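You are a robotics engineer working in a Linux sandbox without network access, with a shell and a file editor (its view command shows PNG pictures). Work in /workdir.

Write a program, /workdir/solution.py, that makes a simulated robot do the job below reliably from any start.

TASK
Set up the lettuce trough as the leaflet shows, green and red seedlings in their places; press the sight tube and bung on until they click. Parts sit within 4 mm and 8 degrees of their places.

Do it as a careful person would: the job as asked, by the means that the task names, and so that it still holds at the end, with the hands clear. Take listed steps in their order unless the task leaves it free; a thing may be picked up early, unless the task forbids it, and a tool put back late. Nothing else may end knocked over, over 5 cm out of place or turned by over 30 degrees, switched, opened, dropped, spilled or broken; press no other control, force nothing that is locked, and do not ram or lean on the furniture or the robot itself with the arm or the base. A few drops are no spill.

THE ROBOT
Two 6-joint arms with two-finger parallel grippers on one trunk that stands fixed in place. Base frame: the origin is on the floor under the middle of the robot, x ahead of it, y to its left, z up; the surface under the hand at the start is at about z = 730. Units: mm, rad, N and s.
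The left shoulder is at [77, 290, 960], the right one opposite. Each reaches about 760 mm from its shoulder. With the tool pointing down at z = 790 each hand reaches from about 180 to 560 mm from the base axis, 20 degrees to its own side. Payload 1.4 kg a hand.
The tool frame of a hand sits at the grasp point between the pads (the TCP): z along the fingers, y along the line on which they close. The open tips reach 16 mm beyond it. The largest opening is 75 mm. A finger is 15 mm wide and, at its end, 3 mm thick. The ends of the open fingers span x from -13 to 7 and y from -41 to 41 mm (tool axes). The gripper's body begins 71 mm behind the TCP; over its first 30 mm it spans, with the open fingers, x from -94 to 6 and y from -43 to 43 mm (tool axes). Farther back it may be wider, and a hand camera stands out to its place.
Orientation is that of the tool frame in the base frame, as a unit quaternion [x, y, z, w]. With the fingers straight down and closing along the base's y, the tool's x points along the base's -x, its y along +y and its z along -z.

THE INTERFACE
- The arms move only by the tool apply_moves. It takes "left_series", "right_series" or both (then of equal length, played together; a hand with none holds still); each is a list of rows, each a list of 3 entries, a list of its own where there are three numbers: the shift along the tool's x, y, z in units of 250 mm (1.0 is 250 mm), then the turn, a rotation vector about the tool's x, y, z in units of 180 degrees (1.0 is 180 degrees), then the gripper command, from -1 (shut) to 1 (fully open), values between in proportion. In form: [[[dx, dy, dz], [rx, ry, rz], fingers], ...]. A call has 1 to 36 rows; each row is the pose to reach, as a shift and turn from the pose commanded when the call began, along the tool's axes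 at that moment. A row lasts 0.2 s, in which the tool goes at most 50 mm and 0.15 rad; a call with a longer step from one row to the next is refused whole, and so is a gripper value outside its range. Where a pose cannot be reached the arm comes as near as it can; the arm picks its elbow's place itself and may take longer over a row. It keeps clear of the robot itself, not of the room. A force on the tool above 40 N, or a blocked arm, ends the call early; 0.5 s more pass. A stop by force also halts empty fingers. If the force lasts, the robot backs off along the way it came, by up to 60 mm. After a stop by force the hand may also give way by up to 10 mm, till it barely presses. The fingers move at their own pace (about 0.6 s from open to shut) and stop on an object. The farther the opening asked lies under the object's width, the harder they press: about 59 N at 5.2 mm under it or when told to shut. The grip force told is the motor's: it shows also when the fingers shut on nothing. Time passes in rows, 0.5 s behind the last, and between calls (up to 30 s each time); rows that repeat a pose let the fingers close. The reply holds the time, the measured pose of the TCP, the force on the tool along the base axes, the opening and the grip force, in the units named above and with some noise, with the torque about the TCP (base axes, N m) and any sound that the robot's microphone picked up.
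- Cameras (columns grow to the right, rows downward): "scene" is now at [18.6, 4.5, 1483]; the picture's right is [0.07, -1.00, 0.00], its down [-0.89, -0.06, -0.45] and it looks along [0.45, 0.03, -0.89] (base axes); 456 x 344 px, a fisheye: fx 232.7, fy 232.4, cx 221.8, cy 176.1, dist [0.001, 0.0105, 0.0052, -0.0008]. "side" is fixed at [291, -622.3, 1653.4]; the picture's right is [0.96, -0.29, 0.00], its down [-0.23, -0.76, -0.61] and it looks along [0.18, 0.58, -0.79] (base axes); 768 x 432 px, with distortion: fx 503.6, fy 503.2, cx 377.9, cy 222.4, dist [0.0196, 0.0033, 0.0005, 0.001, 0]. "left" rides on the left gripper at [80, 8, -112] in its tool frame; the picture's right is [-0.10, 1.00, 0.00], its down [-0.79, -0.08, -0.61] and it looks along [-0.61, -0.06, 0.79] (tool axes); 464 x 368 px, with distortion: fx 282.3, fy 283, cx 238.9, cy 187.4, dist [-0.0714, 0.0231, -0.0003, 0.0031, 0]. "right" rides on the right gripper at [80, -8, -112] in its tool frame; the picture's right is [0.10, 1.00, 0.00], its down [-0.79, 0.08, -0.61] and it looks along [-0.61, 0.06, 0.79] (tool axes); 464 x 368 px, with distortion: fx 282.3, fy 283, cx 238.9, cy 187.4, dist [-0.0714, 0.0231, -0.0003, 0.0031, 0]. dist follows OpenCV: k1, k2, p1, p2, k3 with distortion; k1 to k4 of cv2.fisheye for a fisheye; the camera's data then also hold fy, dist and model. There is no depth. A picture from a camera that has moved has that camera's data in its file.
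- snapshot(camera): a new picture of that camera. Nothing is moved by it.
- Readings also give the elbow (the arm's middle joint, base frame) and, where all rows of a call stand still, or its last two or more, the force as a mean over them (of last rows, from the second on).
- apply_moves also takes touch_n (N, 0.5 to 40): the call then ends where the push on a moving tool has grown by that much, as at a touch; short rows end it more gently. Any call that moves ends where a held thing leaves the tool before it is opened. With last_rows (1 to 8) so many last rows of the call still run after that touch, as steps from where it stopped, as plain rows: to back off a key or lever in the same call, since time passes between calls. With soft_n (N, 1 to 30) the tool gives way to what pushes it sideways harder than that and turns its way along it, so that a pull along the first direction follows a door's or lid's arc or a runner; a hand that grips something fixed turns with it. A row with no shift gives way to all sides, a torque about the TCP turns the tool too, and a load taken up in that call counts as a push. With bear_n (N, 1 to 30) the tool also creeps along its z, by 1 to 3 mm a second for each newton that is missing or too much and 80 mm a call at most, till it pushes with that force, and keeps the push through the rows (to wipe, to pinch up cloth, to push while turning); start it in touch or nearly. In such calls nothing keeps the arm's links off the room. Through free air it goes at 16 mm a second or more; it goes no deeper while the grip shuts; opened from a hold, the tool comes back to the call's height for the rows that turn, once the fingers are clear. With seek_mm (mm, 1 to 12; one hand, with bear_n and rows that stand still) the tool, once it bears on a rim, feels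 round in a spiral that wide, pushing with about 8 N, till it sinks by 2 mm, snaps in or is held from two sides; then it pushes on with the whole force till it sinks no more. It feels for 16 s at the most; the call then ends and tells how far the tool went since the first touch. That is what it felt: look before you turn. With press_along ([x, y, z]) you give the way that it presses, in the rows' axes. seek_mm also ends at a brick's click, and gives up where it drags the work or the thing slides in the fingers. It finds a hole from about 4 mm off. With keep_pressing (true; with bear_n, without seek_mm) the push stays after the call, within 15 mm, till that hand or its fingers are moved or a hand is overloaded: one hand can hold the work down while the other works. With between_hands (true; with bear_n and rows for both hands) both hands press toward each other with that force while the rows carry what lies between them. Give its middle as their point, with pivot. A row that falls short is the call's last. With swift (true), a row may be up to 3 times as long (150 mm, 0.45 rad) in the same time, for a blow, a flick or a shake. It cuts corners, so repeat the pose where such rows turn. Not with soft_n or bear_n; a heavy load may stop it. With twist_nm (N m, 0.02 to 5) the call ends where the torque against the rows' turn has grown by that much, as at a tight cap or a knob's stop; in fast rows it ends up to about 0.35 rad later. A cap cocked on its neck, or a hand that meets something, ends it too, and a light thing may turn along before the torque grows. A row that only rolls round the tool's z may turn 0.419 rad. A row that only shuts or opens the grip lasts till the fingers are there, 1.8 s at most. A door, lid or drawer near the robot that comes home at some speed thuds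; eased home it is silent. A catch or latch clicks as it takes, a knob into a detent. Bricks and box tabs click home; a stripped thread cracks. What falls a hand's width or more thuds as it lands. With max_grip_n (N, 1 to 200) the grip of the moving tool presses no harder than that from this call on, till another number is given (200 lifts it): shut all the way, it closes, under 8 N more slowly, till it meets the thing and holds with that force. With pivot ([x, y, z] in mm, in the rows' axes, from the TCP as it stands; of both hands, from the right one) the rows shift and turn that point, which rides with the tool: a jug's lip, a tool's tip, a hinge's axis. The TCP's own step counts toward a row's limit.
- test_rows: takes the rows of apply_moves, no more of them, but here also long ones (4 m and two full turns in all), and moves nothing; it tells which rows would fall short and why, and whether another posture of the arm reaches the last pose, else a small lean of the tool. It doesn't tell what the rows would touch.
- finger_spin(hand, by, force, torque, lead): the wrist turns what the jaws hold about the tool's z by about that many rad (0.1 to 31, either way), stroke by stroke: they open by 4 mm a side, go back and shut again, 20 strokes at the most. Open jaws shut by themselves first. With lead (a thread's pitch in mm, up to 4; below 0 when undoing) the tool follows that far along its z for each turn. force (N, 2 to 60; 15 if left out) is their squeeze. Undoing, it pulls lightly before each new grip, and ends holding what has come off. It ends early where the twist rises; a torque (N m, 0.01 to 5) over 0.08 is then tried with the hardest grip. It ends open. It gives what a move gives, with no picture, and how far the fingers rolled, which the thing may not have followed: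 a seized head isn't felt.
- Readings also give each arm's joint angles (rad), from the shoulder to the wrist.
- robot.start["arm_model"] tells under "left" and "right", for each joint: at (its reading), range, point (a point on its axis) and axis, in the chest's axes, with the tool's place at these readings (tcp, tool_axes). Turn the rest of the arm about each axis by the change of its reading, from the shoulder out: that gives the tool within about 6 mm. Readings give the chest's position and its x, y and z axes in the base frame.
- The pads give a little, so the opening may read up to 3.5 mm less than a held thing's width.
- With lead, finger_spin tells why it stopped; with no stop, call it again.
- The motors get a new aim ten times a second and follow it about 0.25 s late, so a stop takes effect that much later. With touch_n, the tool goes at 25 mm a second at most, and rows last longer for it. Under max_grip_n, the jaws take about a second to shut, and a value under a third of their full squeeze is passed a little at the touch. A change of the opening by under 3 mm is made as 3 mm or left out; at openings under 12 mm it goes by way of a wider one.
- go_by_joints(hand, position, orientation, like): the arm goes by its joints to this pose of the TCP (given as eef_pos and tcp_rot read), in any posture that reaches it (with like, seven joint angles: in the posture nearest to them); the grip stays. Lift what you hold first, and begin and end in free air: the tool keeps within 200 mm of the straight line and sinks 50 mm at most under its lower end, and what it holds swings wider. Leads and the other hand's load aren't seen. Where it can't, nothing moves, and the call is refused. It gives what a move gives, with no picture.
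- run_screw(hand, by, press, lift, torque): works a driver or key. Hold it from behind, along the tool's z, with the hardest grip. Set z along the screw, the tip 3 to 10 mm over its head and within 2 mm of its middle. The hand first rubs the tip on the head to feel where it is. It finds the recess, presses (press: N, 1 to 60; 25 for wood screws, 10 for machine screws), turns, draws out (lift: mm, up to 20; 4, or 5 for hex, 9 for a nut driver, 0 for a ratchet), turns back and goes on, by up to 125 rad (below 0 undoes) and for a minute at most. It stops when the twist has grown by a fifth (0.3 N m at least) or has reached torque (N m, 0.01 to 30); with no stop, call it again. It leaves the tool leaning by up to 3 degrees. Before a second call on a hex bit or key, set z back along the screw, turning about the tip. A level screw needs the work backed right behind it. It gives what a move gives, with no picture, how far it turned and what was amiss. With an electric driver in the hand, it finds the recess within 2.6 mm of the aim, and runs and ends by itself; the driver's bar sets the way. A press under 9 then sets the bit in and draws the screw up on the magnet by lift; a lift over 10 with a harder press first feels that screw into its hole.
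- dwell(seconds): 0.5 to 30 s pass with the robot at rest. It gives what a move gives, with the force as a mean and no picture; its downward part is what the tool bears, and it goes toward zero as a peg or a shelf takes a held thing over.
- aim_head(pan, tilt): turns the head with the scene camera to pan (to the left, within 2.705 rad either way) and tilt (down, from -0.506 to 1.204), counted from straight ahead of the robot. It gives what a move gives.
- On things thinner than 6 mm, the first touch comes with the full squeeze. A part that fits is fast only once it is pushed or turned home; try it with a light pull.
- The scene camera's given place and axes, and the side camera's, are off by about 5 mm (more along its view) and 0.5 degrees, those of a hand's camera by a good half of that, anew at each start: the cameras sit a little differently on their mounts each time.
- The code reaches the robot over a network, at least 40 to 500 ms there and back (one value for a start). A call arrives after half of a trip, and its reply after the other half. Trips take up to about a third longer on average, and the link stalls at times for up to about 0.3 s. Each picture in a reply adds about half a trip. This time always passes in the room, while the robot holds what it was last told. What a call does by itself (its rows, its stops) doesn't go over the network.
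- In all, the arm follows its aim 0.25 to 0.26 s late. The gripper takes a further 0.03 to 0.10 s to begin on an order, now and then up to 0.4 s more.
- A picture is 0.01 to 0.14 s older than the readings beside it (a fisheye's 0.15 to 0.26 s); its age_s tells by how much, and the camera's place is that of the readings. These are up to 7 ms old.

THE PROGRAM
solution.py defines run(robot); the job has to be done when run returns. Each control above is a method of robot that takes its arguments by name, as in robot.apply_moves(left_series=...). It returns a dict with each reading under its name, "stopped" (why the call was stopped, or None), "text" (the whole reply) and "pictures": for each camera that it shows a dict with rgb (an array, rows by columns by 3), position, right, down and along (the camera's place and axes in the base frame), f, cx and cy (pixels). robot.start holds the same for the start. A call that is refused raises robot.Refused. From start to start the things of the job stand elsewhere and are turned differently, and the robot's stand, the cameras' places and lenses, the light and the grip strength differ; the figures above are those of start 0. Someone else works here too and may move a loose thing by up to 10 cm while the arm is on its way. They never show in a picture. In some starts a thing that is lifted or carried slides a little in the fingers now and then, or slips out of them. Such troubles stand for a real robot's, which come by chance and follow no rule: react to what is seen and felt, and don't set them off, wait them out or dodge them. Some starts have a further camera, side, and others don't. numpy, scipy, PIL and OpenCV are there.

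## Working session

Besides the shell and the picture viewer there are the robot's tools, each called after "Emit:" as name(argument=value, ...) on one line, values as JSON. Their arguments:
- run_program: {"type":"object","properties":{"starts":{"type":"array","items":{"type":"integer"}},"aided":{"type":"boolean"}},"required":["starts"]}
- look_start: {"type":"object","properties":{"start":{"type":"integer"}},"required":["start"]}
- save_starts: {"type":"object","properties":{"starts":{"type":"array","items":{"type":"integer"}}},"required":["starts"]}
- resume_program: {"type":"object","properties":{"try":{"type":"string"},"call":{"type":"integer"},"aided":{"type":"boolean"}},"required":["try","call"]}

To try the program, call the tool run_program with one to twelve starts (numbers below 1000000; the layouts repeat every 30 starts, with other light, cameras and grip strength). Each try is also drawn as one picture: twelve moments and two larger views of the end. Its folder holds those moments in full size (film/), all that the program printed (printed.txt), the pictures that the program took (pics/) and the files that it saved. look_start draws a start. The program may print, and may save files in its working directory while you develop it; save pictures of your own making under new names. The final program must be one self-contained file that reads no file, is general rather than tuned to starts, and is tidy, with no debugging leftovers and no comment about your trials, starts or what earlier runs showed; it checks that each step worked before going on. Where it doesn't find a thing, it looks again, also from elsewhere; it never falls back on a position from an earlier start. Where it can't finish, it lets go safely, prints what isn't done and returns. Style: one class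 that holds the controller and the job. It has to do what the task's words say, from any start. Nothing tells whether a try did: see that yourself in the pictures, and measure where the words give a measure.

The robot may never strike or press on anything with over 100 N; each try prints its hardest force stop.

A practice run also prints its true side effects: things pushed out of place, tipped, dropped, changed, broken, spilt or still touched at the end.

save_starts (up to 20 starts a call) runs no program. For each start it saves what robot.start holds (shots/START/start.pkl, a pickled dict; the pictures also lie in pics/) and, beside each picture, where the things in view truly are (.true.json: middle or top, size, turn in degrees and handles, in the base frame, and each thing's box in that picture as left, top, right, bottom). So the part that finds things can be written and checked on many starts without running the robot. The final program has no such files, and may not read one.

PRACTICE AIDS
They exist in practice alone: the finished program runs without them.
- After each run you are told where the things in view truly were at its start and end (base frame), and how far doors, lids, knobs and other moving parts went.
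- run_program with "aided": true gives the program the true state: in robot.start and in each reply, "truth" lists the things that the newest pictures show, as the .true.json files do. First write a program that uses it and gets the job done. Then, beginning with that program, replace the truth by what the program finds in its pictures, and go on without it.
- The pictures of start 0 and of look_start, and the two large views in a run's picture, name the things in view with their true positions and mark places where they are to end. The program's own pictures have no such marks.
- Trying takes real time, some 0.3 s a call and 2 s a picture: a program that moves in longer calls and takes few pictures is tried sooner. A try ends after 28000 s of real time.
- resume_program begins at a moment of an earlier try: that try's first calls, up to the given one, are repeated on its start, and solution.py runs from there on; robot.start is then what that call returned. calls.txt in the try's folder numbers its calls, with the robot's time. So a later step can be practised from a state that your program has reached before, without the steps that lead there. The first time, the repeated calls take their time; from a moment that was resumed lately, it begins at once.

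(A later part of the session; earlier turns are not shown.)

```bash
cd /workdir; sed -n 1,290p dev/src/50_job.py
```

```text
    # ---- Finding, taking and placing

    def survey(self):
        """Looks with the head for the large things and for parts not yet seen; if need be, it is aimed elsewhere."""
        for arm in (self.left, self.right):
            self.park(arm)
        for pan, tilt in ((0, 0.95), (0.3, 0.8), (-0.3, 1.1)):
            self.note(self.robot.aim_head(pan=pan, tilt=tilt))
            view = self.look(self.head)
            self.spot_large(view)
            if not (self.mat.lost or self.trough.lost or self.lid.lost):
                break
        for kind in SMALL_PARTS:
            if not self.has_seen(kind) and self.head.mat_tone is not None:
                self.adopt_parts(view, kind, self.guess_parts(view, kind), 0.5)

    def overlook(self, point, turn):
        """Looks down on a point with a hand's camera, as steeply as its arm allows and turned off the arm's line."""
        arm, other = self.arms_for(point - [0, 100, 0])
        yaw = self.bearing(arm, point) + turn
        point = np.clip(self.support(point)[1] + rot([0, 0, yaw]) @ [50, 0, 0], [330, -420, 0], [680, 420, np.inf])
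        places = [self.viewpoint(arm, point, 330, slope, yaw) for slope in (1.25, 1.1, 0.95, 0.8)]
        self.park(other)
        arm.opening = WIDEST
        self.travel(arm, next((place for place in places if self.reaches(arm, place)), places[-1]))
        return self.look(arm.camera)

    def calibrate(self):
        """Shows each hand's camera many things at once, so that a moved thing isn't taken for an error of the arm."""
        for arm in (self.left, self.right):
            self.spread[arm.joint_errors[0], arm.joint_errors[0]] += 0.02 ** 2
            for ahead, turn in ((0, -0.3), (70, 0.1)):
                self.overlook(carry(self.place(self.trough), [ahead, arm.sign * 190, 0]), arm.sign * turn)

    def search(self, everywhere):
        """Looks for what is newly lost: for parts where they were last seen and, if asked, all over the table."""
        if self.mat.lost or self.trough.lost or self.lid.lost:
            self.survey()
        for kind in SMALL_PARTS:
            wanted = [thing for thing in self.all_of(kind) if thing.lost and not thing.sought]
            points = [self.place(thing)[:3, 3] + [ahead, 0, 0] for ahead in (10, 70) for thing in wanted if thing.seen]
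            points += [np.array([x, sign * y, 0]) for x, y in SEARCH_POINTS for sign in (-1, 1) if everywhere]
            for point in points:
                if any(thing.lost for thing in wanted) and not self.trough.lost:
                    self.search_at(point, kind)
            for thing in wanted:
                thing.sought = True

    def search_at(self, point, kind):
        """Looks round a point with a hand's camera; what that suggests is checked from another side."""
        self.glance = -self.glance
        guesses = self.guess_parts(self.overlook(point, self.glance), kind)
        if guesses:
            view = self.overlook(guesses[0][1][:3, 3], -self.glance)
            self.adopt_parts(view, kind, self.sweep(view, kind, guesses, 4, 1), 0.25)

    def holds(self, arm, kind, place, tilt):
        """Places of the hand that hold a part standing at this place, the most natural first."""
        point = carry(place, [0, 0, PARTS[kind].bite])
        yaws = [heading(place)] if kind == "lid" else self.bearing(arm, point) + TURNS
        return [pose(point - hand_axes(yaw, tilt) @ FINGERTIP, hand_axes(yaw, tilt)) for yaw in yaws]

    def roomiest(self, arm, places, opening, obstacles, lift):
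        """Of the places that the hand reaches, also lifted, the one with most room and a bent elbow: (merit, place)."""
        best, balls = (-100, None), hand_cloud(opening)
        for rank, place in enumerate(places):
            merit = min(self.clearance(obstacles, balls, place), 14) - 0.6 * rank
            if merit > best[0]:
                joints = [self.joints_for(arm, raised(place, up), MID_POSTURE) for up in (0, lift)]
                if joints[0] is not None and joints[1] is not None:
                    merit -= 12 * max(EASY_ELBOW - joints[0][2], 0)
                    best = max(best, (merit, place), key=lambda pair: pair[0])
        return best

    def plan_hold(self, arm, thing, seat):
        """The place of the hand, in the part's frame, that suits both where it stands and its seat."""
        part, obstacles, best = PARTS[thing.kind], self.obstacles(thing), (-12, None)
        for tilt in np.radians(np.arange(20, 61, 3)):
            cost = 6 * tilt + 40 * max(tilt - 0.8, 0)
            merit, hold = self.roomiest(arm, self.holds(arm, thing.kind, self.place(thing), tilt),
                                        min(part.width + 24, WIDEST), obstacles, part.hover)
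            if merit - cost > best[0]:
                merit = min(merit, self.roomiest(arm, self.holds(arm, thing.kind, seat, tilt),
                                                 part.width + 10, obstacles, 50)[0])
                if merit - cost > best[0]:
                    best = merit - cost, inverse(self.place(thing)) @ hold
        return best[1]

    def offset(self, arm, goal):
        """How far the hand is from goal: ahead, sideways and up."""
        return rot([0, 0, -heading(goal)]) @ (self.place(arm)[:3, 3] - goal[:3, 3])

    def close_in(self, arm, thing, hold, cameras):
        """Brings the open fingers round a part, looking on the way. False if it isn't where it was thought to be."""
        part, planned = PARTS[thing.kind], self.place(thing)
        narrow, play = arm.opening - part.width < 16, 2.5 if self.fallen(thing) else part.play
        self.travel(arm, raised(planned @ hold, part.hover))
        for ease in np.arange(0, 2, 0.2):
            for camera in cameras:
                self.look(camera, thing if ease == 0 else None)
            if thing.lost or apart(planned, self.place(thing))[0] > 15:
                return False
            goal = self.place(thing) @ hold
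            ahead, aside, up = self.offset(arm, goal)
            if max(abs(ahead) - 3, abs(aside) - 3.5, abs(up) - play) < ease:
                return True
            if not narrow:
                self.settle(arm, goal)
            elif up < 12 or up > 35 and abs(aside) < 1.2 + ease / 2:
                self.slide(arm, goal)
            else:
                self.settle(arm, raised(goal, part.hover))
        return False

    def grips(self, arm, part):
        return arm.squeeze > 1 and max(part.width - 6, 2) < arm.width < part.width + 4

    def grip(self, arm, part):
        """Closes the fingers on a part; on a soft one from just outside, by the shortest stroke that they make."""
        if part.grip:
            self.set_fingers(arm, 0, part.grip)
        else:
            self.set_fingers(arm, part.width + 0.8)
            for _ in range(2):
                if not self.grips(arm, part):
                    self.set_fingers(arm, arm.width - 2.5)
        return self.grips(arm, part)

    def fetch(self, arm, thing, hold, cameras, colour=None):
        """Takes a part and lifts it a little. False if it isn't in the hand after that."""
        part = PARTS[thing.kind]
        opening = arm.opening = min(part.width + 24, WIDEST)
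        if not self.close_in(arm, thing, hold, cameras) or self.unlike(thing, colour) > 0:
            return False
        if not self.grip(arm, part):
            self.set_fingers(arm, opening)
            self.lose(thing)
            return False
        hand, place = self.place(arm), self.place(thing)
        aside = (inverse(hand) @ place @ [0, 0, part.bite, 1])[1]
        place = pose(-aside * hand[:3, 1]) @ place
        self.assume(thing, arm, place, [1.2, 0.5, 1.2, 0.012, 0.03, 0.012], inverse(place) @ hand)
        arm.held, arm.hold, arm.origin = thing, hold, place
        self.slide(arm, raised(hand, 30), 8, np.zeros(3) if thing is self.lid else None)
        return self.still_held(arm, cameras)

    def still_held(self, arm, cameras):
        thing = arm.held
        for camera in cameras:
            self.look(camera)
        if self.grips(arm, PARTS[thing.kind]):
            return True
        self.assume(thing, self.table, self.place(thing), [0] * 6)
        self.lose(thing)
        arm.held = None
        return False

    def hand_for(self, arm, seat, yaw=None):
        """The place of the hand that puts what it holds on seat; a round part is turned so that the hand has that yaw.

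        A part that has come to lean in the fingers is righted as far as the arm's reach allows.
        """
        hold = inverse(self.place(arm.held)) @ self.place(arm)
        turned = seat @ pose(axes=rot([0, 0, 0 if yaw is None else yaw - heading(seat @ hold)]))
        places = [turned @ pose(axes=between(np.eye(4), arm.hold @ inverse(hold), share)[:3, :3]) @ hold
                  for share in (0, 0.25, 0.5, 0.75, 1)]
        return next((place for place in places if self.reaches(arm, place)), places[0])

    def choose_yaw(self, arm, place):
        yaws = self.bearing(arm, place[:3, 3]) + TURNS
        places = [self.hand_for(arm, place, yaw) for yaw in yaws]
        best = self.roomiest(arm, places, arm.width + 10, self.obstacles(), 40)[1]
        return heading(places[0] if best is None else best)

    def seat_place(self, seat, height=0.0):
        return self.place(seat.parent) @ pose(seat.spot + [0, 0, height])

    def misfit(self, thing, seat):
        """How far a part's foot is beside and above its seat, and how much it leans."""
        there = inverse(self.seat_place(seat)) @ self.place(thing)
        return np.hypot(*there[:2, 3]), there[2, 3], lean(there)

    def rub_in(self, arm, seat, yaw):
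        """Spirals the held part in on its seat under a light push, so that it drops in where it fits."""
        height, path = self.misfit(arm.held, seat)[1] - 1, [arm.joints]
        for share in np.linspace(0, 1, 33):
            reach, angle = 5.5 * min(0.5 + 8 * share, 1.1 * (1 - share)), 8 * np.pi * share
            place = self.seat_place(seat, height) @ pose([reach * np.cos(angle), reach * np.sin(angle), 0])
            path.append(self.within_reach(arm, self.hand_for(arm, place, yaw), path[-1]))
        self.follow(arm, path[1:], np.array([0, 0, -2.0]))

    def lower(self, arm, seat, yaw, cameras):
        """Lines the held part up and lowers it into its opening. False if it doesn't get in, or fell."""
        part, last, tries = PARTS[seat.kind], None, 0
        for _ in range(14):
            if not self.still_held(arm, cameras) or self.trough.lost:
                return False
            beside, above, _ = self.misfit(arm.held, seat)
            # A part that is let go above its seat is held so that the fingertips stay clear of the opening.
            bite = carry(inverse(self.place(arm.held)) @ self.place(arm), FINGERTIP)[2]
            release = part.release and part.release + part.bite - bite
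            if beside < 5 and -5 < above - release < part.drop:
                return True
            inside = beside < 5 and above < part.entry - 3.5
            if last == "down" and not part.release and above < part.entry + 4:
                last = "rub"
                self.rub_in(arm, seat, yaw)
            elif inside and (last, seat.kind) != ("rub", "lid") or last in (None, "over") and \
                    beside < part.tolerance + 0.3 * tries and above < part.entry + 16:
                last, tries = "down", 0
                self.slide(arm, self.hand_for(arm, self.seat_place(seat, release), yaw), 7, np.zeros(3))
            else:
                last, tries = "over", tries + 1
                self.settle(arm, self.hand_for(arm, self.seat_place(seat, part.entry + 7), yaw))
        return False

    def press_home(self, arm):
        """Pushes the held part straight down, harder and harder, till it clicks."""
        joints, force, self.snapped = arm.joints, 0, False
        tool, points, axes = forward(arm, joints)
        give = np.cross(axes, carry(tool, FINGERTIP) - points) @ [0, 0, -1] / STIFFNESS
        for forces in PRESSES:
            force = forces[-1] * self.send(arm, [forward(arm, joints + give * force)[0] for force in forces])
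            if self.snapped or not force:
                break
        if force:
            self.send(arm, [forward(arm, joints + give * force)[0] for force in np.linspace(force, 0, 6)[1:]])
        return self.snapped

    def let_go(self, arm, thing, parent, place, sigmas):
        """Opens the fingers and lifts the hand clear; the part is then expected at this place, riding on parent."""
        part, arm.held, thing.lost = PARTS[thing.kind], None, False
        self.set_fingers(arm, min(part.width + 13, WIDEST), part.grip or 200)
        self.assume(thing, parent, place, sigmas)
        self.slide(arm, raised(self.place(arm), part.height - part.bite + 18))
        arm.opening = min(part.width + 30, WIDEST)

    def put_down(self, arm, place):
        """Sets the held part down on the table at this place."""
        thing, goal = arm.held, place @ arm.hold
        self.travel(arm, raised(goal, 30))
        if self.still_held(arm, [arm.camera]):
            self.settle(arm, raised(goal, 1))
            self.let_go(arm, thing, self.support(place[:3, 3])[0] if thing is not self.lid else self.table, place, [0] * 6)
            self.unsettle(thing)

    # ---- Standing up a part that has fallen over

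    def shifts(self, arm, kind, start, targets, obstacles, margin):
        """The holds and targets by which the arm can move a lying part, with that margin to all else."""
        part = PARTS[kind]
        balls, point = hand_cloud(min(part.width + 24, WIDEST)), carry(start, [0, 0, part.bite + 7])

        def fits(hand):
            return self.clearance(obstacles, balls, hand) > margin and \
                self.reaches(arm, hand) and self.reaches(arm, raised(hand, 60))

        for tilt in SIDE_TILTS:
            for axes in (hand_axes(heading(start), tilt), hand_axes(heading(start) + np.pi, tilt)):
                hand = pose(point - axes @ PAD, axes)
                if fits(hand):
                    hold = inverse(start) @ hand
                    yield from ((hold, target) for target in targets if fits(target @ hold))

    def plan_righting(self, arm, thing):
        """A hold on a fallen part and a free place where it then stands, or else lies so that it can be stood up."""
        obstacles, start = self.obstacles(thing), self.place(thing)
        spots = carry(self.place(self.mat), lattice((-230, -115, -75, -35, 5), arm.sign * np.array([220, 270, 320]), [0]))
        spots = np.array([self.support(spot)[1] for spot in spots])
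        room = np.min([outside(piece, carry(into, spots + [0, 0, 20]))
                       for into, piece in self.obstacles(thing, self.mat)], axis=0)
        spots = spots[np.argsort(0.3 * abs(spots[:, 0] - 470) - np.minimum(room, 130))[:4]]
        upright, lying = ([resting(thing.form, spot, self.bearing(arm, spot) + turn, pitch)
                           for spot in spots for turn in np.radians(np.arange(0, 360, 30))]
                          for pitch in (0, PARTS[thing.kind].lying))
        for margin in (12, 5):
            plan = next(self.shifts(arm, thing.kind, start, upright, obstacles, margin), None)
            if plan is None and any(self.shifts(arm, thing.kind, start, [start], obstacles, margin)):
                handy = [place for place in lying if any(self.shifts(arm, thing.kind, place, upright, obstacles, margin))]
                plan = next(self.shifts(arm, thing.kind, start, handy, obstacles, margin), None)
            if plan:
                return plan
        return None

    def stand_up(self, thing):
        """One attempt to stand a fallen part up, or to bring it nearer to that. False if there is no way."""
        arm, other = self.arms_for(self.place(thing)[:3, 3] - [0, 100, 0])
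        plan = self.plan_righting(arm, thing)
        if plan:
            self.park(other)
```

```bash
cd /workdir; sed -n '291,$p' dev/src/50_job.py
```

```text
            if self.fetch(arm, thing, plan[0], [arm.camera]):
                self.put_down(arm, plan[1])
        return bool(plan)

    # ---- The job

    def unlike(self, thing, colour):
        """How much more a seedling's leaves have looked like another colour than this one."""
        return max(thing.votes.values()) - thing.votes[colour] if colour else 0

    def advance(self, seat):
        """Works on a seat with the handiest loose part, standing and near ones first. False if none can be taken."""
        loose = [thing for thing in self.all_of(seat.kind)
                 if not thing.lost and not thing.seated and self.unlike(thing, seat.colour) < 0.5]
        loose.sort(key=lambda thing: (self.unlike(thing, seat.colour), self.fallen(thing),
                                      self.misfit(thing, seat)[0] > 30, np.hypot(*self.place(thing)[:2, 3])))
        for thing in loose:
            try:
                if not (self.stand_up(thing) if self.fallen(thing) else self.install(seat, thing)):
                    continue
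            except (RuntimeError, self.robot.Refused) as trouble:
                print(f"trouble with a {seat.kind}: {trouble}")
            self.put_back()
            seat.tries += 1
            if not seat.thing and seat.tries % 4 == 0:
                self.calibrate()
            return True
        return False

    def put_back(self):
        """Returns what a hand still holds to where it was taken from."""
        for arm in (self.left, self.right):
            if arm.held:
                self.put_down(arm, arm.origin)

    def shows_seated(self, view, thing, seat):
        """Whether a picture shows the part in its seat. Of a planted seedling only the leaves show."""
        if seat.colour:
            return self.leaf_colours(view, thing).get(seat.colour, 0) > 0.22
        (count, match), (beside, above, tilt) = self.evidence(view.parts, thing), self.misfit(thing, seat)
        return count >= 8 and match > 0.5 and max(beside, abs(above)) < 5 and tilt < 0.13

    def sits_well(self, thing, seat, cameras):
        """Looks whether a part that was let go is in its seat; if that doesn't show, once more from above."""
        if seat.colour:
            thing.form = self.shapes["planted"]
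        views = [self.look(camera) for camera in cameras]
        return any(self.shows_seated(view, thing, seat) for view in views) or not thing.lost and any(
            self.shows_seated(self.overlook(self.seat_place(seat)[:3, 3], turn), thing, seat) for turn in (0, 0.4))

    def install(self, seat, thing):
        """One attempt to put a standing part in a seat. False if neither hand has a way to do it."""
        for arm in self.arms_for(self.place(thing)[:3, 3]):
            hold = self.plan_hold(arm, thing, self.seat_place(seat, PARTS[seat.kind].release))
            if hold is not None:
                self.transfer(seat, thing, arm, hold)
                return True
        return False

    def transfer(self, seat, thing, arm, hold):
        """Takes a part to its seat and checks it there; one that doesn't go in is kept in the hand."""
        part, other, cameras = PARTS[seat.kind], self.left if arm is self.right else self.right, [arm.camera]
        if thing is self.lid:
            other.opening, cameras = WIDEST, [other.camera, arm.camera]
            corner = carry(self.place(self.trough), [20, other.sign * 110, 70])
            self.travel(other, self.viewpoint(other, corner, 280, 0.6, -0.7 * other.sign))
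        else:
            self.park(other)
        if not self.fetch(arm, thing, hold, cameras, seat.colour):
            return
        for _ in range(3):
            if self.trough.lost:
                self.survey()
            yaw = None if thing is self.lid else self.choose_yaw(arm, self.seat_place(seat, part.release))
            self.travel(arm, self.hand_for(arm, self.seat_place(seat, max(part.entry + 12, 30)), yaw))
            needs_click = seat.kind in ("bung", "tube")
            home = self.lower(arm, seat, yaw, cameras) and (not needs_click or self.press_home(arm))
            # A part that has slipped out right over its seat may well have dropped into it.
            if home or not arm.held and self.misfit(thing, seat)[0] < 12:
                sigmas = [0.7, 0.7, 1, 0.004, 0.004, 0.004] if thing is self.lid else [1, 1, 1, 0.02, 0.02, 0]
                self.let_go(arm, thing, seat.parent, self.seat_place(seat), sigmas)
                if self.sits_well(thing, seat, cameras) and (home or not needs_click):
                    seat.thing, thing.seated = thing, True
                elif seat.colour:
                    self.lose(thing)
            if not arm.held:
                return

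    def work(self):
        """Fills the seats in the leaflet's order; within one step, a seat that nothing can be done for waits."""
        self.wake()
        self.survey()
        if self.trough.lost:
            raise RuntimeError("no trough is to be seen")
        self.calibrate()
        self.search(True)
        for kind in PARTS:
            idle = 0
            while seats := [seat for seat in self.seats if seat.kind == kind and not seat.thing]:
                self.search(False)
                if self.trough.lost or not any(self.advance(seat) for seat in seats if seat.tries < 12):
                    idle += 1
                    if idle > 2:
                        return
                    for thing in self.all_of(kind):
                        if not thing.seated:
                            self.lose(thing)
                    self.search(True)

    def clear_hands(self):
        for arm in (self.left, self.right):
            if arm.held:
                self.set_fingers(arm, WIDEST)
                arm.held = None
            self.park(arm)

    def run(self):
        for stage in (self.work, self.put_back, self.clear_hands):
            try:
                stage()
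            except (RuntimeError, self.robot.Refused) as trouble:
                print("stopped:", trouble)
        missing = [f"{seat.colour} {seat.kind}" if seat.colour else seat.kind for seat in self.seats if not seat.thing]
        print("not done: " + ", ".join(missing) if missing else "the trough is set up")
```

```bash
cd /workdir; cat dev/src/20_filter.py dev/src/30_vision.py
```

```text
class TroughJob:
    """Estimates where everything is, moves the arms and does the job."""

    def __init__(self, robot):
        self.robot = robot
        self.reading = robot.start
        self.state, self.spread = np.zeros(0), np.zeros((0, 0))
        self.shapes = kit_shapes()
        self.table = self.new_body(None, pose([0, 0, TABLE_HEIGHT]), [0, 0, 12, 0, 0, 0])
        self.head = self.new_body(None, np.eye(4), [6, 6, 8, 0.016, 0.012, 0.012], name="scene", mat_tone=None)
        self.left, self.right = self.new_arm("left", 1), self.new_arm("right", -1)
        self.things = [self.new_thing(kind) for kind in ("trough", "mat")]
        self.things += [self.new_thing(kind) for kind, part in PARTS.items() for _ in range(part.count)]
        self.trough, self.mat, self.lid = (self.all_of(kind)[0] for kind in ("trough", "mat", "lid"))
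        self.seats = self.leaflet_steps()
        self.snapped, self.glance = False, 0.45

    def leaflet_steps(self):
        def seat(kind, parent, spot, colour=None):
            return Record(kind=kind, parent=parent, spot=np.array(spot), colour=colour, thing=None, tries=0)
        cup_foot = PLATE_TOP - CUP_SHOULDER
        planting = sorted(zip(CUP_HOLES, PLANTING), key=lambda pair: -pair[0][0] - pair[0][1])
        return [seat("float", self.trough, (*SPIGOT, FLOOR_HEIGHT)), seat("lid", self.trough, (0, 0, LID_SEAT)),
                *[seat("cup", self.lid, (*hole, cup_foot)) for hole in CUP_HOLES[2::-1] + CUP_HOLES[:2:-1]],
                *[seat("seedling", self.lid, (*hole, cup_foot + CUP_FLOOR), colour) for hole, colour in planting],
                seat("bung", self.lid, (*FILL_HOLE, PLATE_TOP - BUNG_SHOULDER)),
                seat("tube", self.lid, (*SPIGOT, TUBE_SEAT))]

    # ---- The filter: unknowns, and the frames that depend on them

    def allot(self, sigmas):
        slots = np.arange(len(sigmas)) + len(self.state)
        self.state = np.r_[self.state, np.zeros(len(sigmas))]
        self.spread = np.pad(self.spread, (0, len(sigmas)))
        self.spread[slots, slots] = np.square(sigmas)
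        return slots

    def new_body(self, parent, base, sigmas, **more):
        """A frame that lies near base in its parent's frame."""
        return Record(key=object(), parent=parent, base=base, slots=self.allot(sigmas), side=None, **more)

    def new_thing(self, kind):
        return self.new_body(self.table, np.eye(4), [0] * 6, kind=kind, form=self.shapes[kind], lost=True,
                             seen=False, sought=False, seated=False, alarm=0.45, votes=dict.fromkeys(LEAVES, 0.0))

    def known(self):
        """The things that aren't lost and don't ride on a lost trough."""
        return [thing for thing in self.things if not thing.lost and not (thing.seated and self.trough.lost)]

    def all_of(self, kind):
        return [thing for thing in self.things if thing.kind == kind]

    def has_seen(self, kind):
        return any(thing.seen for thing in self.all_of(kind))

    def lose(self, thing):
        thing.form, thing.lost, thing.sought, thing.seated = self.shapes[thing.kind], True, False, False

    def fallen(self, thing):
        return lean(self.place(thing)) > 0.3

    def new_arm(self, side, sign):
        start, model = self.robot.start, self.robot.start["arm_model"][side]
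        chest = pose(start["chest position"], Rotation.from_matrix(np.transpose(start["chest axes"])).as_matrix())
        limits, at = np.array(model["range"])[JOINTS], np.array(model["at"])[JOINTS]
        home = chest @ pose(model["tcp"], Rotation.from_matrix(np.transpose(model["tool_axes"])).as_matrix())
        arm = Record(
            side=side, sign=sign, at=at, lowest=limits[:, 0], highest=limits[:, 1], home=home,
            points=carry(chest, np.array(model["point"])[JOINTS]),
            axes=unit(np.array(model["axis"])[JOINTS] @ chest[:3, :3].T),
            joints=at, joints_seen=at, way=np.zeros(6), command=home, opening=WIDEST, held=None, hold=None, origin=None,
            width=WIDEST, squeeze=0.0, sighted=False, lag=np.array([-FRICTION, FRICTION]), strokes=np.zeros((2, 6)),
            # Per joint: zero, scale, give under weight, backlash, and what changes with every move.
            joint_errors=np.array([self.allot(np.broadcast_to(sigmas, 6)) for sigmas in (
                0.035, 0.015, [0.003, 0.003, 0.005, 0.01, 0.01, 0.01], 0.003, 0.002)]),
            foot_errors=self.allot([6, 6, 6, 0.01, 0.01, 0.01]), tool_errors=self.allot([2, 2, 2, 0.01, 0.01, 0.01]))
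        arm.camera = self.new_body(arm, inverse(home) @ given_pose(start["pictures"][side]),
                                   [3.5, 3.5, 6, 0.004, 0.004, 0.004], name=side, mat_tone=None)
        arm.fingers = [self.new_body(arm, np.eye(4), [0] * 6, kind="finger", sign=k, form=shape(
            [solid(finger_points(k))], lines=[(np.array(FINGER_OUTLINES[-k * sign]) * [1, -sign, 1])[::sign]],
            dark=True))
            for k in (1, -1)]
        arm.palm = self.new_body(arm, np.eye(4), [0] * 6, kind="palm",
                                 form=shape([solid(lattice((-94, 7), (-62, 62), (-130, -63)))]))
        return arm

    def joint_terms(self, arm, joints, way):
        """What each joint error is multiplied by."""
        return np.array([np.ones(6), joints - MID_POSTURE, weight_torques(arm, joints), way, np.ones(6)])

    def foot(self, arm):
        return pose(arm.points[0]) @ nudge(self.state[arm.foot_errors]) @ pose(-arm.points[0])

    def frame(self, body):
        """The true pose of a body or a hand, and the motion that each unknown gives it."""
        motions = np.zeros((6, len(self.state)))
        if body is None:
            return np.eye(4), motions
        if body.side:
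            terms = self.joint_terms(body, body.joints, body.way)
            tool, points, axes = forward(body, body.joints + (terms * self.state[body.joint_errors]).sum(0))
            place = self.foot(body) @ tool @ nudge(self.state[body.tool_errors])
            motions[:, body.joint_errors] = np.c_[np.cross(points, axes), axes].T[:, None] * terms
            motions[:, body.foot_errors] = twists(pose(body.points[0]))
            motions[:, body.tool_errors] = twists(place)
            return place, motions
        place, motions = self.frame(body.parent)
        place = place @ body.base @ nudge(self.state[body.slots])
        motions[:, body.slots] = twists(place)
        return place, motions

    def place(self, body):
        return self.frame(body)[0]

    def loosen(self, body, sigmas, pivot=np.eye(4)):
        """Adds doubt about a body's place, along and about the axes of a pivot given in its own frame."""
        modes = twists(pivot) * sigmas
        self.spread[np.ix_(body.slots, body.slots)] += modes @ modes.T

    def assume(self, body, parent, place, sigmas, pivot=np.eye(4)):
        """Forgets where a body was and takes it to be near this place, riding on parent."""
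        body.parent, body.base = parent, inverse(self.place(parent)) @ place
        self.state[body.slots] = 0
        self.spread[body.slots] = self.spread[:, body.slots] = 0
        self.loosen(body, sigmas, pivot)

    def let_drift(self, arm):
        """The part of an arm's error that no term explains changes as the arm moves."""
        kept = np.exp(-np.linalg.norm(arm.joints - arm.joints_seen) / 0.3)
        slots, arm.joints_seen = arm.joint_errors[-1], arm.joints
        self.state[slots] *= kept
        self.spread[slots] *= kept
        self.spread[:, slots] *= kept
        self.spread[slots, slots] += (1 - kept ** 2) * np.square([0.002, 0.003, 0.003, 0.004, 0.004, 0.004]) + 0.0007 ** 2
        self.spread[arm.tool_errors, arm.tool_errors] += np.square([0.2, 0.2, 0.2, 0.0003, 0.0003, 0.0003])

    # ---- Seeing

    def take(self, camera):
        picture = self.robot.snapshot(camera=camera.name)["pictures"][camera.name]
        if camera.parent:
            arm = camera.parent
            arm.joints = backward(arm, given_pose(picture) @ inverse(camera.base), arm.joints)[0]
        else:
            camera.base = given_pose(picture)
        for arm in (self.left, self.right):
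            self.let_drift(arm)
            for finger in arm.fingers:
                finger.base = pose([0, finger.sign * arm.width / 2, 0])
        image = picture["rgb"].astype(np.float32)
        return Record(camera=camera, picture=picture, image=image, logs=np.log(cv2.GaussianBlur(image, (0, 0), 0.6) + 8))

    def screens(self, view):
        """All that can hide something: bodies with their inverse poses, and balls that cover the arms."""
        bodies, balls = self.known(), []
        for arm in (self.left, self.right):
            bodies += [*arm.fingers, arm.palm]
            if arm is not view.camera.parent:
                tool, joints = self.place(arm), forward(arm, arm.joints)[1]
                chain = np.vstack([joints[1:], carry(tool, [-44, 0, -90])])
                balls += [[*point, 62] for a, b in zip(chain, chain[1:]) for point in np.linspace(a, b, 6)]
                balls += [[*carry(tool, [x, 0, -120]), 26] for x in (10, 35, 60, 88)]
        return [(body, inverse(self.place(body))) for body in bodies], np.array(balls)

    def in_sight(self, view, points, screens, spared=(), support=None, dark=False):
        camera = self.place(view.camera)
        eye, (bodies, balls) = camera[:3, 3], screens
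        seen = framed(view.picture, carry(inverse(camera), points))
        rays, offsets = unit(points - eye), balls[:, :3] - eye
        along = rays @ offsets.T
        seen &= ~(((offsets ** 2).sum(1) - along ** 2 < balls[:, 3] ** 2) & (along > 0)
                  & (along < np.linalg.norm(points - eye, axis=1)[:, None])).any(1)
        for body, into in bodies:
            if body not in spared and seen.any():
                origin, targets = carry(into, eye), carry(into, points[seen])
                covered = np.zeros(len(targets), bool)
                for piece in body.form.solids:
                    if not piece.hollow:
                        grow = 1 + np.linalg.norm(piece.centre - origin) / view.picture["f"]
                        beyond = 500 if dark and body.form.dark else -1 - grow
                        covered |= crossed(piece, origin, targets, grow * (body is not support), beyond)
                seen[seen] = ~covered
        return seen

    def own_edges(self, view, form, place, gap):
        """The outline of a shape, without what its own pieces hide or back."""
        eye = carry(inverse(place), self.place(view.camera)[:3, 3])
        edges = outline(form, eye, gap / view.picture["f"])
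        if edges is None or form.lines:
            return edges
        keep = np.ones(len(edges.points), bool)
        for index, piece in enumerate(form.solids):
            if not piece.hollow:
                others = edges.pieces != index
                backs = piece.cue is not None or not form.rims
                keep[others] &= ~crossed(piece, eye, edges.points[others], -0.3, 100 if backs else -9)
        return subset(edges, keep)

    def visible_edges(self, view, bodies):
        screens, found = self.screens(view), []
        for body in bodies:
            place = self.place(body)
            edges = self.own_edges(view, body.form, place, 2.5 if view.camera is self.head else 4.5)
            if edges is not None:
                spared = [*body.parent.fingers, body.parent.palm] if body.kind == "finger" else [body]
                points = carry(place, edges.points)
                edges = subset(edges, self.in_sight(view, points, screens, spared, body.parent, body.form.dark))
            if edges is not None and len(edges.points) >= 4:
                found.append((body, edges))
        return found

    def draw(self, view, place, edges):
        """Where edge points fall in the picture, and the outward normals there."""
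        into = inverse(self.place(view.camera)) @ place
        pixels = project(view.picture, carry(into, edges.points))
        along = unit(project(view.picture, carry(into, edges.points + 0.1 * edges.tangents)) - pixels)
        return pixels, along[:, ::-1] * [1, -1]

    def linearise(self, view, found):
        """For each body: its edges' pixels and normals, how they move with it, and how it moves with the unknowns."""
        camera, camera_motions = self.frame(view.camera)
        into, parts = inverse(camera), []
        for body, edges in found:
            place, motions = self.frame(body)
            points = carry(place, edges.points)
            centre, local = points.mean(0), carry(into, points)
            pixels = project(view.picture, local)
            along = unit(project(view.picture, local + 0.1 * edges.tangents @ (into @ place)[:3, :3].T) - pixels)
            shifts = np.stack([project(view.picture, local + 0.01 * axis) - pixels for axis in camera[:3, :3]], -1) * 100
            slopes = np.concatenate([shifts, np.cross((points - centre)[:, None], shifts)], -1)
            parts.append(Record(body=body, edges=edges, pixels=pixels, normals=along[:, ::-1] * [1, -1], slopes=slopes,
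                                motions=twists(pose(-centre)) @ (motions - camera_motions)))
        return parts

    def rough_guesses(self, view, found):
        """Searches the three ways in which the picture is least certain; gives the best few states."""
        parts = self.linearise(view, found)
        values, vectors = np.linalg.eigh(self.spread)
        root = vectors * np.sqrt(np.maximum(values, 0))
        columns = [np.concatenate(column) for column in zip(*[
            (part.pixels, part.normals, part.edges.cues, part.edges.weights, part.slopes @ (part.motions @ root))
            for part in parts])]
        pixels, normals, cues, weights, flow = (column[::1 + len(column) // 250] for column in columns)
        _, sizes, ways = np.linalg.svd(flow.reshape(-1, len(root)) / np.sqrt(len(pixels)), full_matrices=False)
        if sizes[0] < 1.5:
            return [self.state.copy()]
        stride = max(1.5, np.cbrt(np.prod(6 * sizes[:3]) / 12000))
        grid = lattice(*[np.arange(-int(3 * size / stride), int(3 * size / stride) + 1) * stride / size for size in sizes[:3]])
        flow = flow @ ways[:3].T
        scores = np.concatenate([
            contrast(view, pixels + np.einsum("nij,hj->hni", flow, block), normals, cues, max(2, stride)) @ weights
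            for block in np.array_split(grid, 1 + len(grid) // 2000)]) / weights.sum() - 0.008 * (grid ** 2).sum(1)
        guesses = []
        while len(guesses) < 3 and scores.max() > -1:
            best = grid[scores.argmax()]
            scores[np.linalg.norm((grid - best) * sizes[:3], axis=1) < 2.5 * stride] = -1
            guesses.append(self.state + root @ (best @ ways[:3]))
        return guesses

    def refine(self, view, bodies, prior):
        """Iterated Kalman update from the present state; gives the new spread and each body's part in it."""
        spread, parts = self.spread, []
        for number, limit in enumerate((7, 5, 3, 2, 2)):
            if number in (0, 2):
                found = self.visible_edges(view, bodies)
            parts = self.linearise(view, found)
            if not parts:
                break
            motions = np.vstack([part.motions for part in parts])
            reach_out = self.spread @ motions.T
            doubt = motions @ reach_out
            moved = (motions @ (self.state - prior)).reshape(-1, 6)
            for k, part in enumerate(parts):
                part.rows = np.einsum("ni,nij->nj", part.normals, part.slopes)
                sigma = np.sqrt(abs(((part.rows @ doubt[6 * k:6 * k + 6, 6 * k:6 * k + 6]) * part.rows).sum(1)))
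                part.reach = np.clip(1.5 + 3 * sigma, 2, limit)
                part.misses, strength = find_edges(view, part.pixels, part.normals, part.edges.cues, part.reach)
                part.trust = np.clip(strength / 0.1, 0, 1) * (strength > 0.03)
                part.wanted = part.misses + part.rows @ moved[k]
            for sharpness in (1.0, 0.5, 0.35, 0.3):
                knowledge, pull = np.zeros_like(doubt), np.zeros(len(doubt))
                for k, part in enumerate(parts):
                    weights = part.trust * part.edges.weights / (1 + (part.misses / part.reach / sharpness) ** 2) ** 2
                    weights = weights / (0.25 * part.reach) ** 2
                    # The true outline may be shifted a little, and blur makes it look wider or narrower.
                    rows = np.c_[part.rows, np.ones(len(weights))]
                    square, slack = rows.T @ (rows * weights[:, None]), part.body.form.slack
                    easing = np.linalg.inv(np.eye(7) + square * np.square([slack] * 3 + [0.002] * 3 + [0.3]))
                    knowledge[6 * k:6 * k + 6, 6 * k:6 * k + 6] = (easing @ square)[:6, :6]
                    pull[6 * k:6 * k + 6] = (easing @ rows.T @ (weights * part.wanted))[:6]
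                gain = reach_out @ np.linalg.inv(np.eye(len(doubt)) + knowledge @ doubt)
                self.state = prior + gain @ pull
                for part in parts:
                    part.misses = part.wanted - part.rows @ (part.motions @ (self.state - prior))
            spread = self.spread - gain @ knowledge @ reach_out.T
        for part in parts:
            part.matched = (part.trust > 0) & (abs(part.misses) < 1.3)
            # A hole counts as much as a long side, which would also fit if the thing were shifted along it.
            sizes = np.bincount(part.edges.pieces)[part.edges.pieces]
            part.match = np.average(part.matched, weights=part.edges.weights / np.maximum(sizes, 15))
        return (spread + spread.T) / 2, parts

    def align(self, view, bodies):
        """Corrects the filter by the outlines of these bodies, and gives each one's part in that."""
        found, prior, best = self.visible_edges(view, bodies), self.state.copy(), None
        if not found:
            return []
        for guess in self.rough_guesses(view, found):
            self.state = guess
            spread, parts = self.refine(view, bodies, prior)
            match = np.concatenate([part.matched for part in parts] + [[0]]).mean()
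            if best is None or match > best[0] + 0.03:
                best = match, self.state, spread, parts
            if match > 0.7:
                break
        _, self.state, self.spread, parts = best
        return parts

    def tones(self, view, points):
        """The colours at these points, relative to the mat's."""
        pixels = project(view.picture, carry(inverse(self.place(view.camera)), points))
        return tone(sample(view.logs, pixels)) - view.camera.mat_tone

    def learn_light(self, view):
        if self.mat.lost or self.trough.lost:
            return
        points = carry(self.place(self.mat), lattice(np.linspace(-155, 155, 14), np.linspace(-415, 415, 34), [0]))
        points = points[(abs(carry(inverse(self.place(self.trough)), points)[:, :2]) > [85, 155]).any(1)]
        points = points[self.in_sight(view, points, self.screens(view))]
        if len(points) >= (4 if view.camera.mat_tone is None else 25):
            view.camera.mat_tone = np.zeros(3)
            view.camera.mat_tone = np.median(self.tones(view, points), axis=0)

    def colour_match(self, view, form, edges, place, shifts=np.zeros((1, 3))):
        """For each shift and edge point, how well the colour inside that point fits; nan where it has none."""
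        fits = np.full((len(shifts), len(edges.points)), np.nan)
        for index, piece in enumerate(form.solids):
            mine = edges.pieces == index
            if piece.colour is not None and mine.any() and view.camera.mat_tone is not None:
                inner = carry(place, edges.points[mine] + 0.5 * (piece.centre - edges.points[mine]))
                fits[:, mine] = likeness(self.tones(view, inner + shifts[:, None]), piece.colour)
        return fits

    def sweep(self, view, kind, starts, half, stride):
        """Slides a shape's outline over a square about each (score, place); gives the same, rated and best first."""
        form, screens, results = self.shapes[kind], self.screens(view), []
        steps = np.arange(-half, half + 0.1, stride)
        shifts, into = lattice(steps, steps, [0]), inverse(self.place(view.camera))
        for earlier, place in starts:
            edges = self.own_edges(view, form, place, 2.0 if not form.rims else 8.0)
            seen = np.zeros(1) if edges is None else self.in_sight(view, carry(place, edges.points), screens)
            if seen.mean() < 0.35 or not (form.rims or seen[edges.pieces == 0].any()):
                continue
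            edges = subset(edges, seen)
            pixels = project(view.picture, carry(into, carry(place, edges.points) + shifts[:, None]))
            scores = contrast(view, pixels, self.draw(view, place, edges)[1], edges.cues) @ edges.weights
            scores *= seen.mean() ** 0.25 / edges.weights.sum()
            fits = self.colour_match(view, form, edges, place, shifts)
            if not np.isnan(fits).all():
                scores *= np.sqrt(np.nanmean(fits, axis=1))
            results.append((earlier * scores.max(), pose(shifts[scores.argmax()]) @ place))
        return sorted(results, key=lambda result: -result[0])
```

```bash
cd /workdir; cat dev/src/35_look.py; cat dev/ed.py; cat solution.py; cat dev/stub.py
```

```text
    def family(self, thing):
        """The thing and all that rides on it."""
        riders = [other for other in self.things if other.parent is thing and not other.lost]
        return [thing] + [member for rider in riders for member in self.family(rider)]

    def evidence(self, parts, thing):
        """How many edge points of a thing and its riders were looked for, and the share that was found."""
        parts = [part for part in parts if part.body in self.family(thing)]
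        count = sum(len(part.matched) for part in parts)
        return count, sum(part.match * len(part.matched) for part in parts) / max(count, 1)

    def unsettle(self, thing):
        """Adds doubt about a thing's place, in the ways in which it is free to move."""
        if thing.parent.side:
            self.loosen(thing, [3, 0.5, 3, 0.02, 0.15, 0.03], inverse(thing.base))
        elif self.fallen(thing):
            pitch = lean(self.place(thing))
            flat = thing.parent is self.table and abs(pitch - (PARTS[thing.kind].lying or 0)) < 0.08
            self.loosen(thing, [5, 5, 1 if flat else 2, 0, 0.02 if flat else 0.15, 0.12], pose(axes=rot([0, -pitch, 0])))
        elif thing.parent is self.table:
            self.loosen(thing, [6, 6, 0, 0, 0, 0.03 if thing.form.rims else 0])
        else:
            self.loosen(thing, [3, 3, 3, 0.02, 0.02, 0.02])

    def refit(self, view, thing, needed):
        """Looks for a thing near where it should be; keeps the result only if that share of its outline fits."""
        saved = self.state.copy(), self.spread.copy()
        self.unsettle(thing)
        parts = self.align(view, self.family(thing))
        count, match = self.evidence(parts, thing)
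        if count < 8 or match < needed:
            self.state, self.spread = saved
            return False
        view.parts = [part for part in view.parts if part.body not in self.family(thing)] + parts
        return True

    def sight_fingers(self, view):
        """Finds out how a hand's camera sits on its mount, from the outlines of both open fingers."""
        arm, saved = view.camera.parent, (self.state.copy(), self.spread.copy())
        matches = [part.match for part in self.align(view, arm.fingers)]
        arm.sighted = sum(matches) > 1.5 and min(matches) > 0.6
        if not arm.sighted:
            self.state, self.spread = saved

    def look(self, camera, target=None):
        """Takes a picture and corrects all estimates; a thing that it shows to be gone is marked as lost."""
        view, arm = self.take(camera), camera.parent
        bodies = self.known()
        if arm and not arm.sighted and not arm.held:
            self.sight_fingers(view)
        if arm and arm.sighted and arm.width > 70:
            bodies += arm.fingers
        saved = self.state.copy(), self.spread.copy()
        view.parts = self.align(view, bodies)
        self.learn_light(view)
        doubtful = [body for body in bodies if self.doubts(view, body)]
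        if doubtful:
            self.state, self.spread = saved
            aside = [member for thing in doubtful for member in self.family(thing)]
            view.parts = [part for part in view.parts if part.body in aside]
            view.parts += self.align(view, [body for body in bodies if body not in aside])
        for thing in doubtful:
            if not thing.seated and self.doubts(view, thing):
                self.inspect(view, thing, thing is target)
        for part in view.parts:
            if part.body.kind == "seedling" and part.match > 0.7:
                self.read_leaves(view, part.body)
        return view

    def doubts(self, view, thing):
        count, match = self.evidence(view.parts, thing)
        return thing.kind not in ("mat", "finger") and count >= 10 and match < 0.55

    def inspect(self, view, thing, strict):
        """Follows up a thing whose outline fits badly. Unless strict, a small one is kept while its colour shows."""
        count, match = self.evidence(view.parts, thing)
        if self.refit(view, thing, max(match + 0.15, 0.6)) or thing.parent.side or match > thing.alarm:
            return
        if thing.kind in SMALL_PARTS and not strict:
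            part = next(part for part in view.parts if part.body is thing)
            fits = np.nan_to_num(self.colour_match(view, thing.form, part.edges, self.place(thing))[0])
            if count < 20 or match > 0.35 or np.mean(part.matched | (fits > 0.4)) > 0.4:
                return
        if thing.kind in SMALL_PARTS or count >= 60:
            self.lose(thing)
            thing.alarm *= 0.85   # so that bad light can't raise the same alarm for ever

    def leaf_colours(self, view, seedling):
        """How well each colour fits where a seedling's leaves should be; nothing if they are out of sight."""
        points = carry(self.place(seedling), lattice((-5, 0, 5), (-5, 0, 5), (56, 61, 66)))
        points = points[self.in_sight(view, points, self.screens(view), [seedling])]
        if len(points) < 12 or view.camera.mat_tone is None:
            return {}
        return {colour: likeness(self.tones(view, points), leaf).mean() for colour, leaf in LEAVES.items()}

    def read_leaves(self, view, seedling):
        for colour, fit in self.leaf_colours(view, seedling).items():
            seedling.votes[colour] += fit

    def support(self, point):
        """What a part would rest on at this point, and the point on top of that."""
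        for body, height in ((self.lid, PLATE_TOP), (self.trough, FLOOR_HEIGHT), (self.mat, 0)):
            place, size = self.place(body), body.form.solids[0].points.max(0)
            if not body.lost and (abs(carry(inverse(place), point)) < size)[:2].all():
                return self.table if body is self.mat else body, np.r_[point[:2], place[2, 3] + height]
        return self.table, np.r_[point[:2], self.place(self.table)[2, 3] - MAT_THICKNESS]

    def tinted(self, view, kind, cells):
        """The cells in which something unknown has this kind's colour."""
        steps, screens = np.arange(-20, 21, 4), self.screens(view)
        patch, found = lattice(steps, steps, [PARTS[kind].radius]), []
        for cell in cells:
            points = cell + patch[likeness(self.tones(view, cell + patch), self.shapes[kind].solids[0].colour) > 0.4]
            if len(points) >= 4 and self.in_sight(view, points, screens).sum() >= 4:
                found.append(cell)
        return found

    def spot_large(self, view):
        """Searches the head's picture for mat, trough and lid where they are lost; a closed trough shows by its lid."""
        for thing in (self.mat, self.trough, self.lid):
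            if thing.lost:
                kind, height = ("lid", LID_SEAT) if thing is self.trough and self.lid.seated else (thing.kind, 0)
                starts = [(1, self.place(self.table) @ pose(point, rot([0, 0, angle])))
                          for point in lattice((330, 450, 570, 690), (-120, 0, 120), [height])
                          for angle in np.radians(np.arange(-30, 31, 3))]
                for score, place in self.sweep(view, kind, starts, 60, 5)[:3]:
                    if thing.lost and score > 0.4:
                        self.adopt(view, thing, self.table, raised(place, self.place(self.table)[2, 3] - place[2, 3]))
        self.learn_light(view)

    def guess_parts(self, view, kind):
        """Where a picture may show a loose part. Only a hand's camera shows enough to tell a fallen one."""
        close, form, into = view.camera is not self.head, self.shapes[kind], inverse(self.place(view.camera))
        cells = [point for body, point in map(self.support, lattice(range(200, 780, 40), range(-560, 580, 40), [0]))
                 if (close or body is self.table) and framed(view.picture, carry(into, point + [0, 0, 20]), -10)]
        starts = [(1, resting(form, cell, 0, 0)) for cell in cells]
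        if close and PARTS[kind].lying and view.camera.mat_tone is not None and self.has_seen(kind):
            starts += [(odds, resting(form, cell, yaw, share * PARTS[kind].lying))
                       for cell in self.tinted(view, kind, cells) for yaw in np.radians(np.arange(0, 360, 15))
                       for share, odds in ((1, 1), (0.75, 0.85), (0.5, 0.85), (0.3, 0.8))]
        return [(score, place) for score, place in self.sweep(view, kind, starts, 21, 2)[:100]
                if score > 0.4 and self.is_free(kind, place)]

    def is_free(self, kind, place):
        core = np.array([[*self.shapes[kind].solids[0].centre, PARTS[kind].radius - 5]])
        return self.clearance(self.obstacles(self.mat), core, place) > 0

    def adopt_parts(self, view, kind, guesses, needed):
        """Gives each guess with that score, if it holds up, to the lost part that was last seen nearest to it."""
        for score, place in guesses[:30]:
            missing = [thing for thing in self.all_of(kind) if thing.lost]
            if missing and score > needed and self.is_free(kind, place):
                form = self.shapes[kind]
                body, spot = self.support(carry(place, form.solids[0].centre))
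                self.adopt(view, min(missing, key=lambda thing: apart(self.place(thing), place)[0]),
                           body, resting(form, spot, heading(place), lean(place)))

    def adopt(self, view, thing, support, place):
        """Takes a lost thing to rest at this place if its outline bears that out."""
        before = thing.parent, self.place(thing)
        self.assume(thing, support, place, [0] * 6)
        thing.lost, thing.votes = False, dict.fromkeys(LEAVES, 0.0)
        leafless = thing.kind == "seedling" and self.fallen(thing) and \
            max(self.leaf_colours(view, thing).values(), default=1) < 0.1
        if leafless or not self.refit(view, thing, 0.7):
            self.assume(thing, *before, [0] * 6)
            thing.lost = True
        elif thing.kind == "seedling":
            self.read_leaves(view, thing)
        thing.seen |= not thing.lost
        return not thing.lost

import glob
def sub(a,b,count=1):
    fs=[f for f in glob.glob('/workdir/dev/src/*.py') if a in open(f).read()]
    assert len(fs)==1,(len(fs),a[:80])
    s=open(fs[0]).read();assert count is None or s.count(a)==count,(s.count(a),a[:80])
    open(fs[0],'w').write(s.replace(a,b))
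def method(name,text):
    """replace a whole method (or add after the marker)"""
    import re
    for f in glob.glob('/workdir/dev/src/*.py'):
        s=open(f).read();m=re.search(r'^    def %s\(.*?(?=^    def |^    # ----|^def |\Z)'%name,s,re.S|re.M)
        if m: open(f,'w').write(s[:m.start()]+(text.strip('\n')+'\n\n' if text else '')+s[m.end():]);return
    raise KeyError(name)
def build():
    src=''.join(open(f).read() for f in sorted(glob.glob('/workdir/dev/src/*.py')))
    open('/workdir/dev/sol.py','w').write(src);compile(src,'sol','exec')
import sys
sys.path.insert(0,'/workdir/dev')
from wrap import *
def script(j):
    j.moves=dict(float=.5,lid=1,cup=1,trough_float=.5,trough_lid=.5,trough_cup=.7)
    j.seats=j.seats[:4]
    j.run()
def run(robot): launch(robot,script)
import sys
sys.path.insert(0,'/workdir/dev')
from wrap import *
def run(robot): launch(robot,lambda j:j.run())
```

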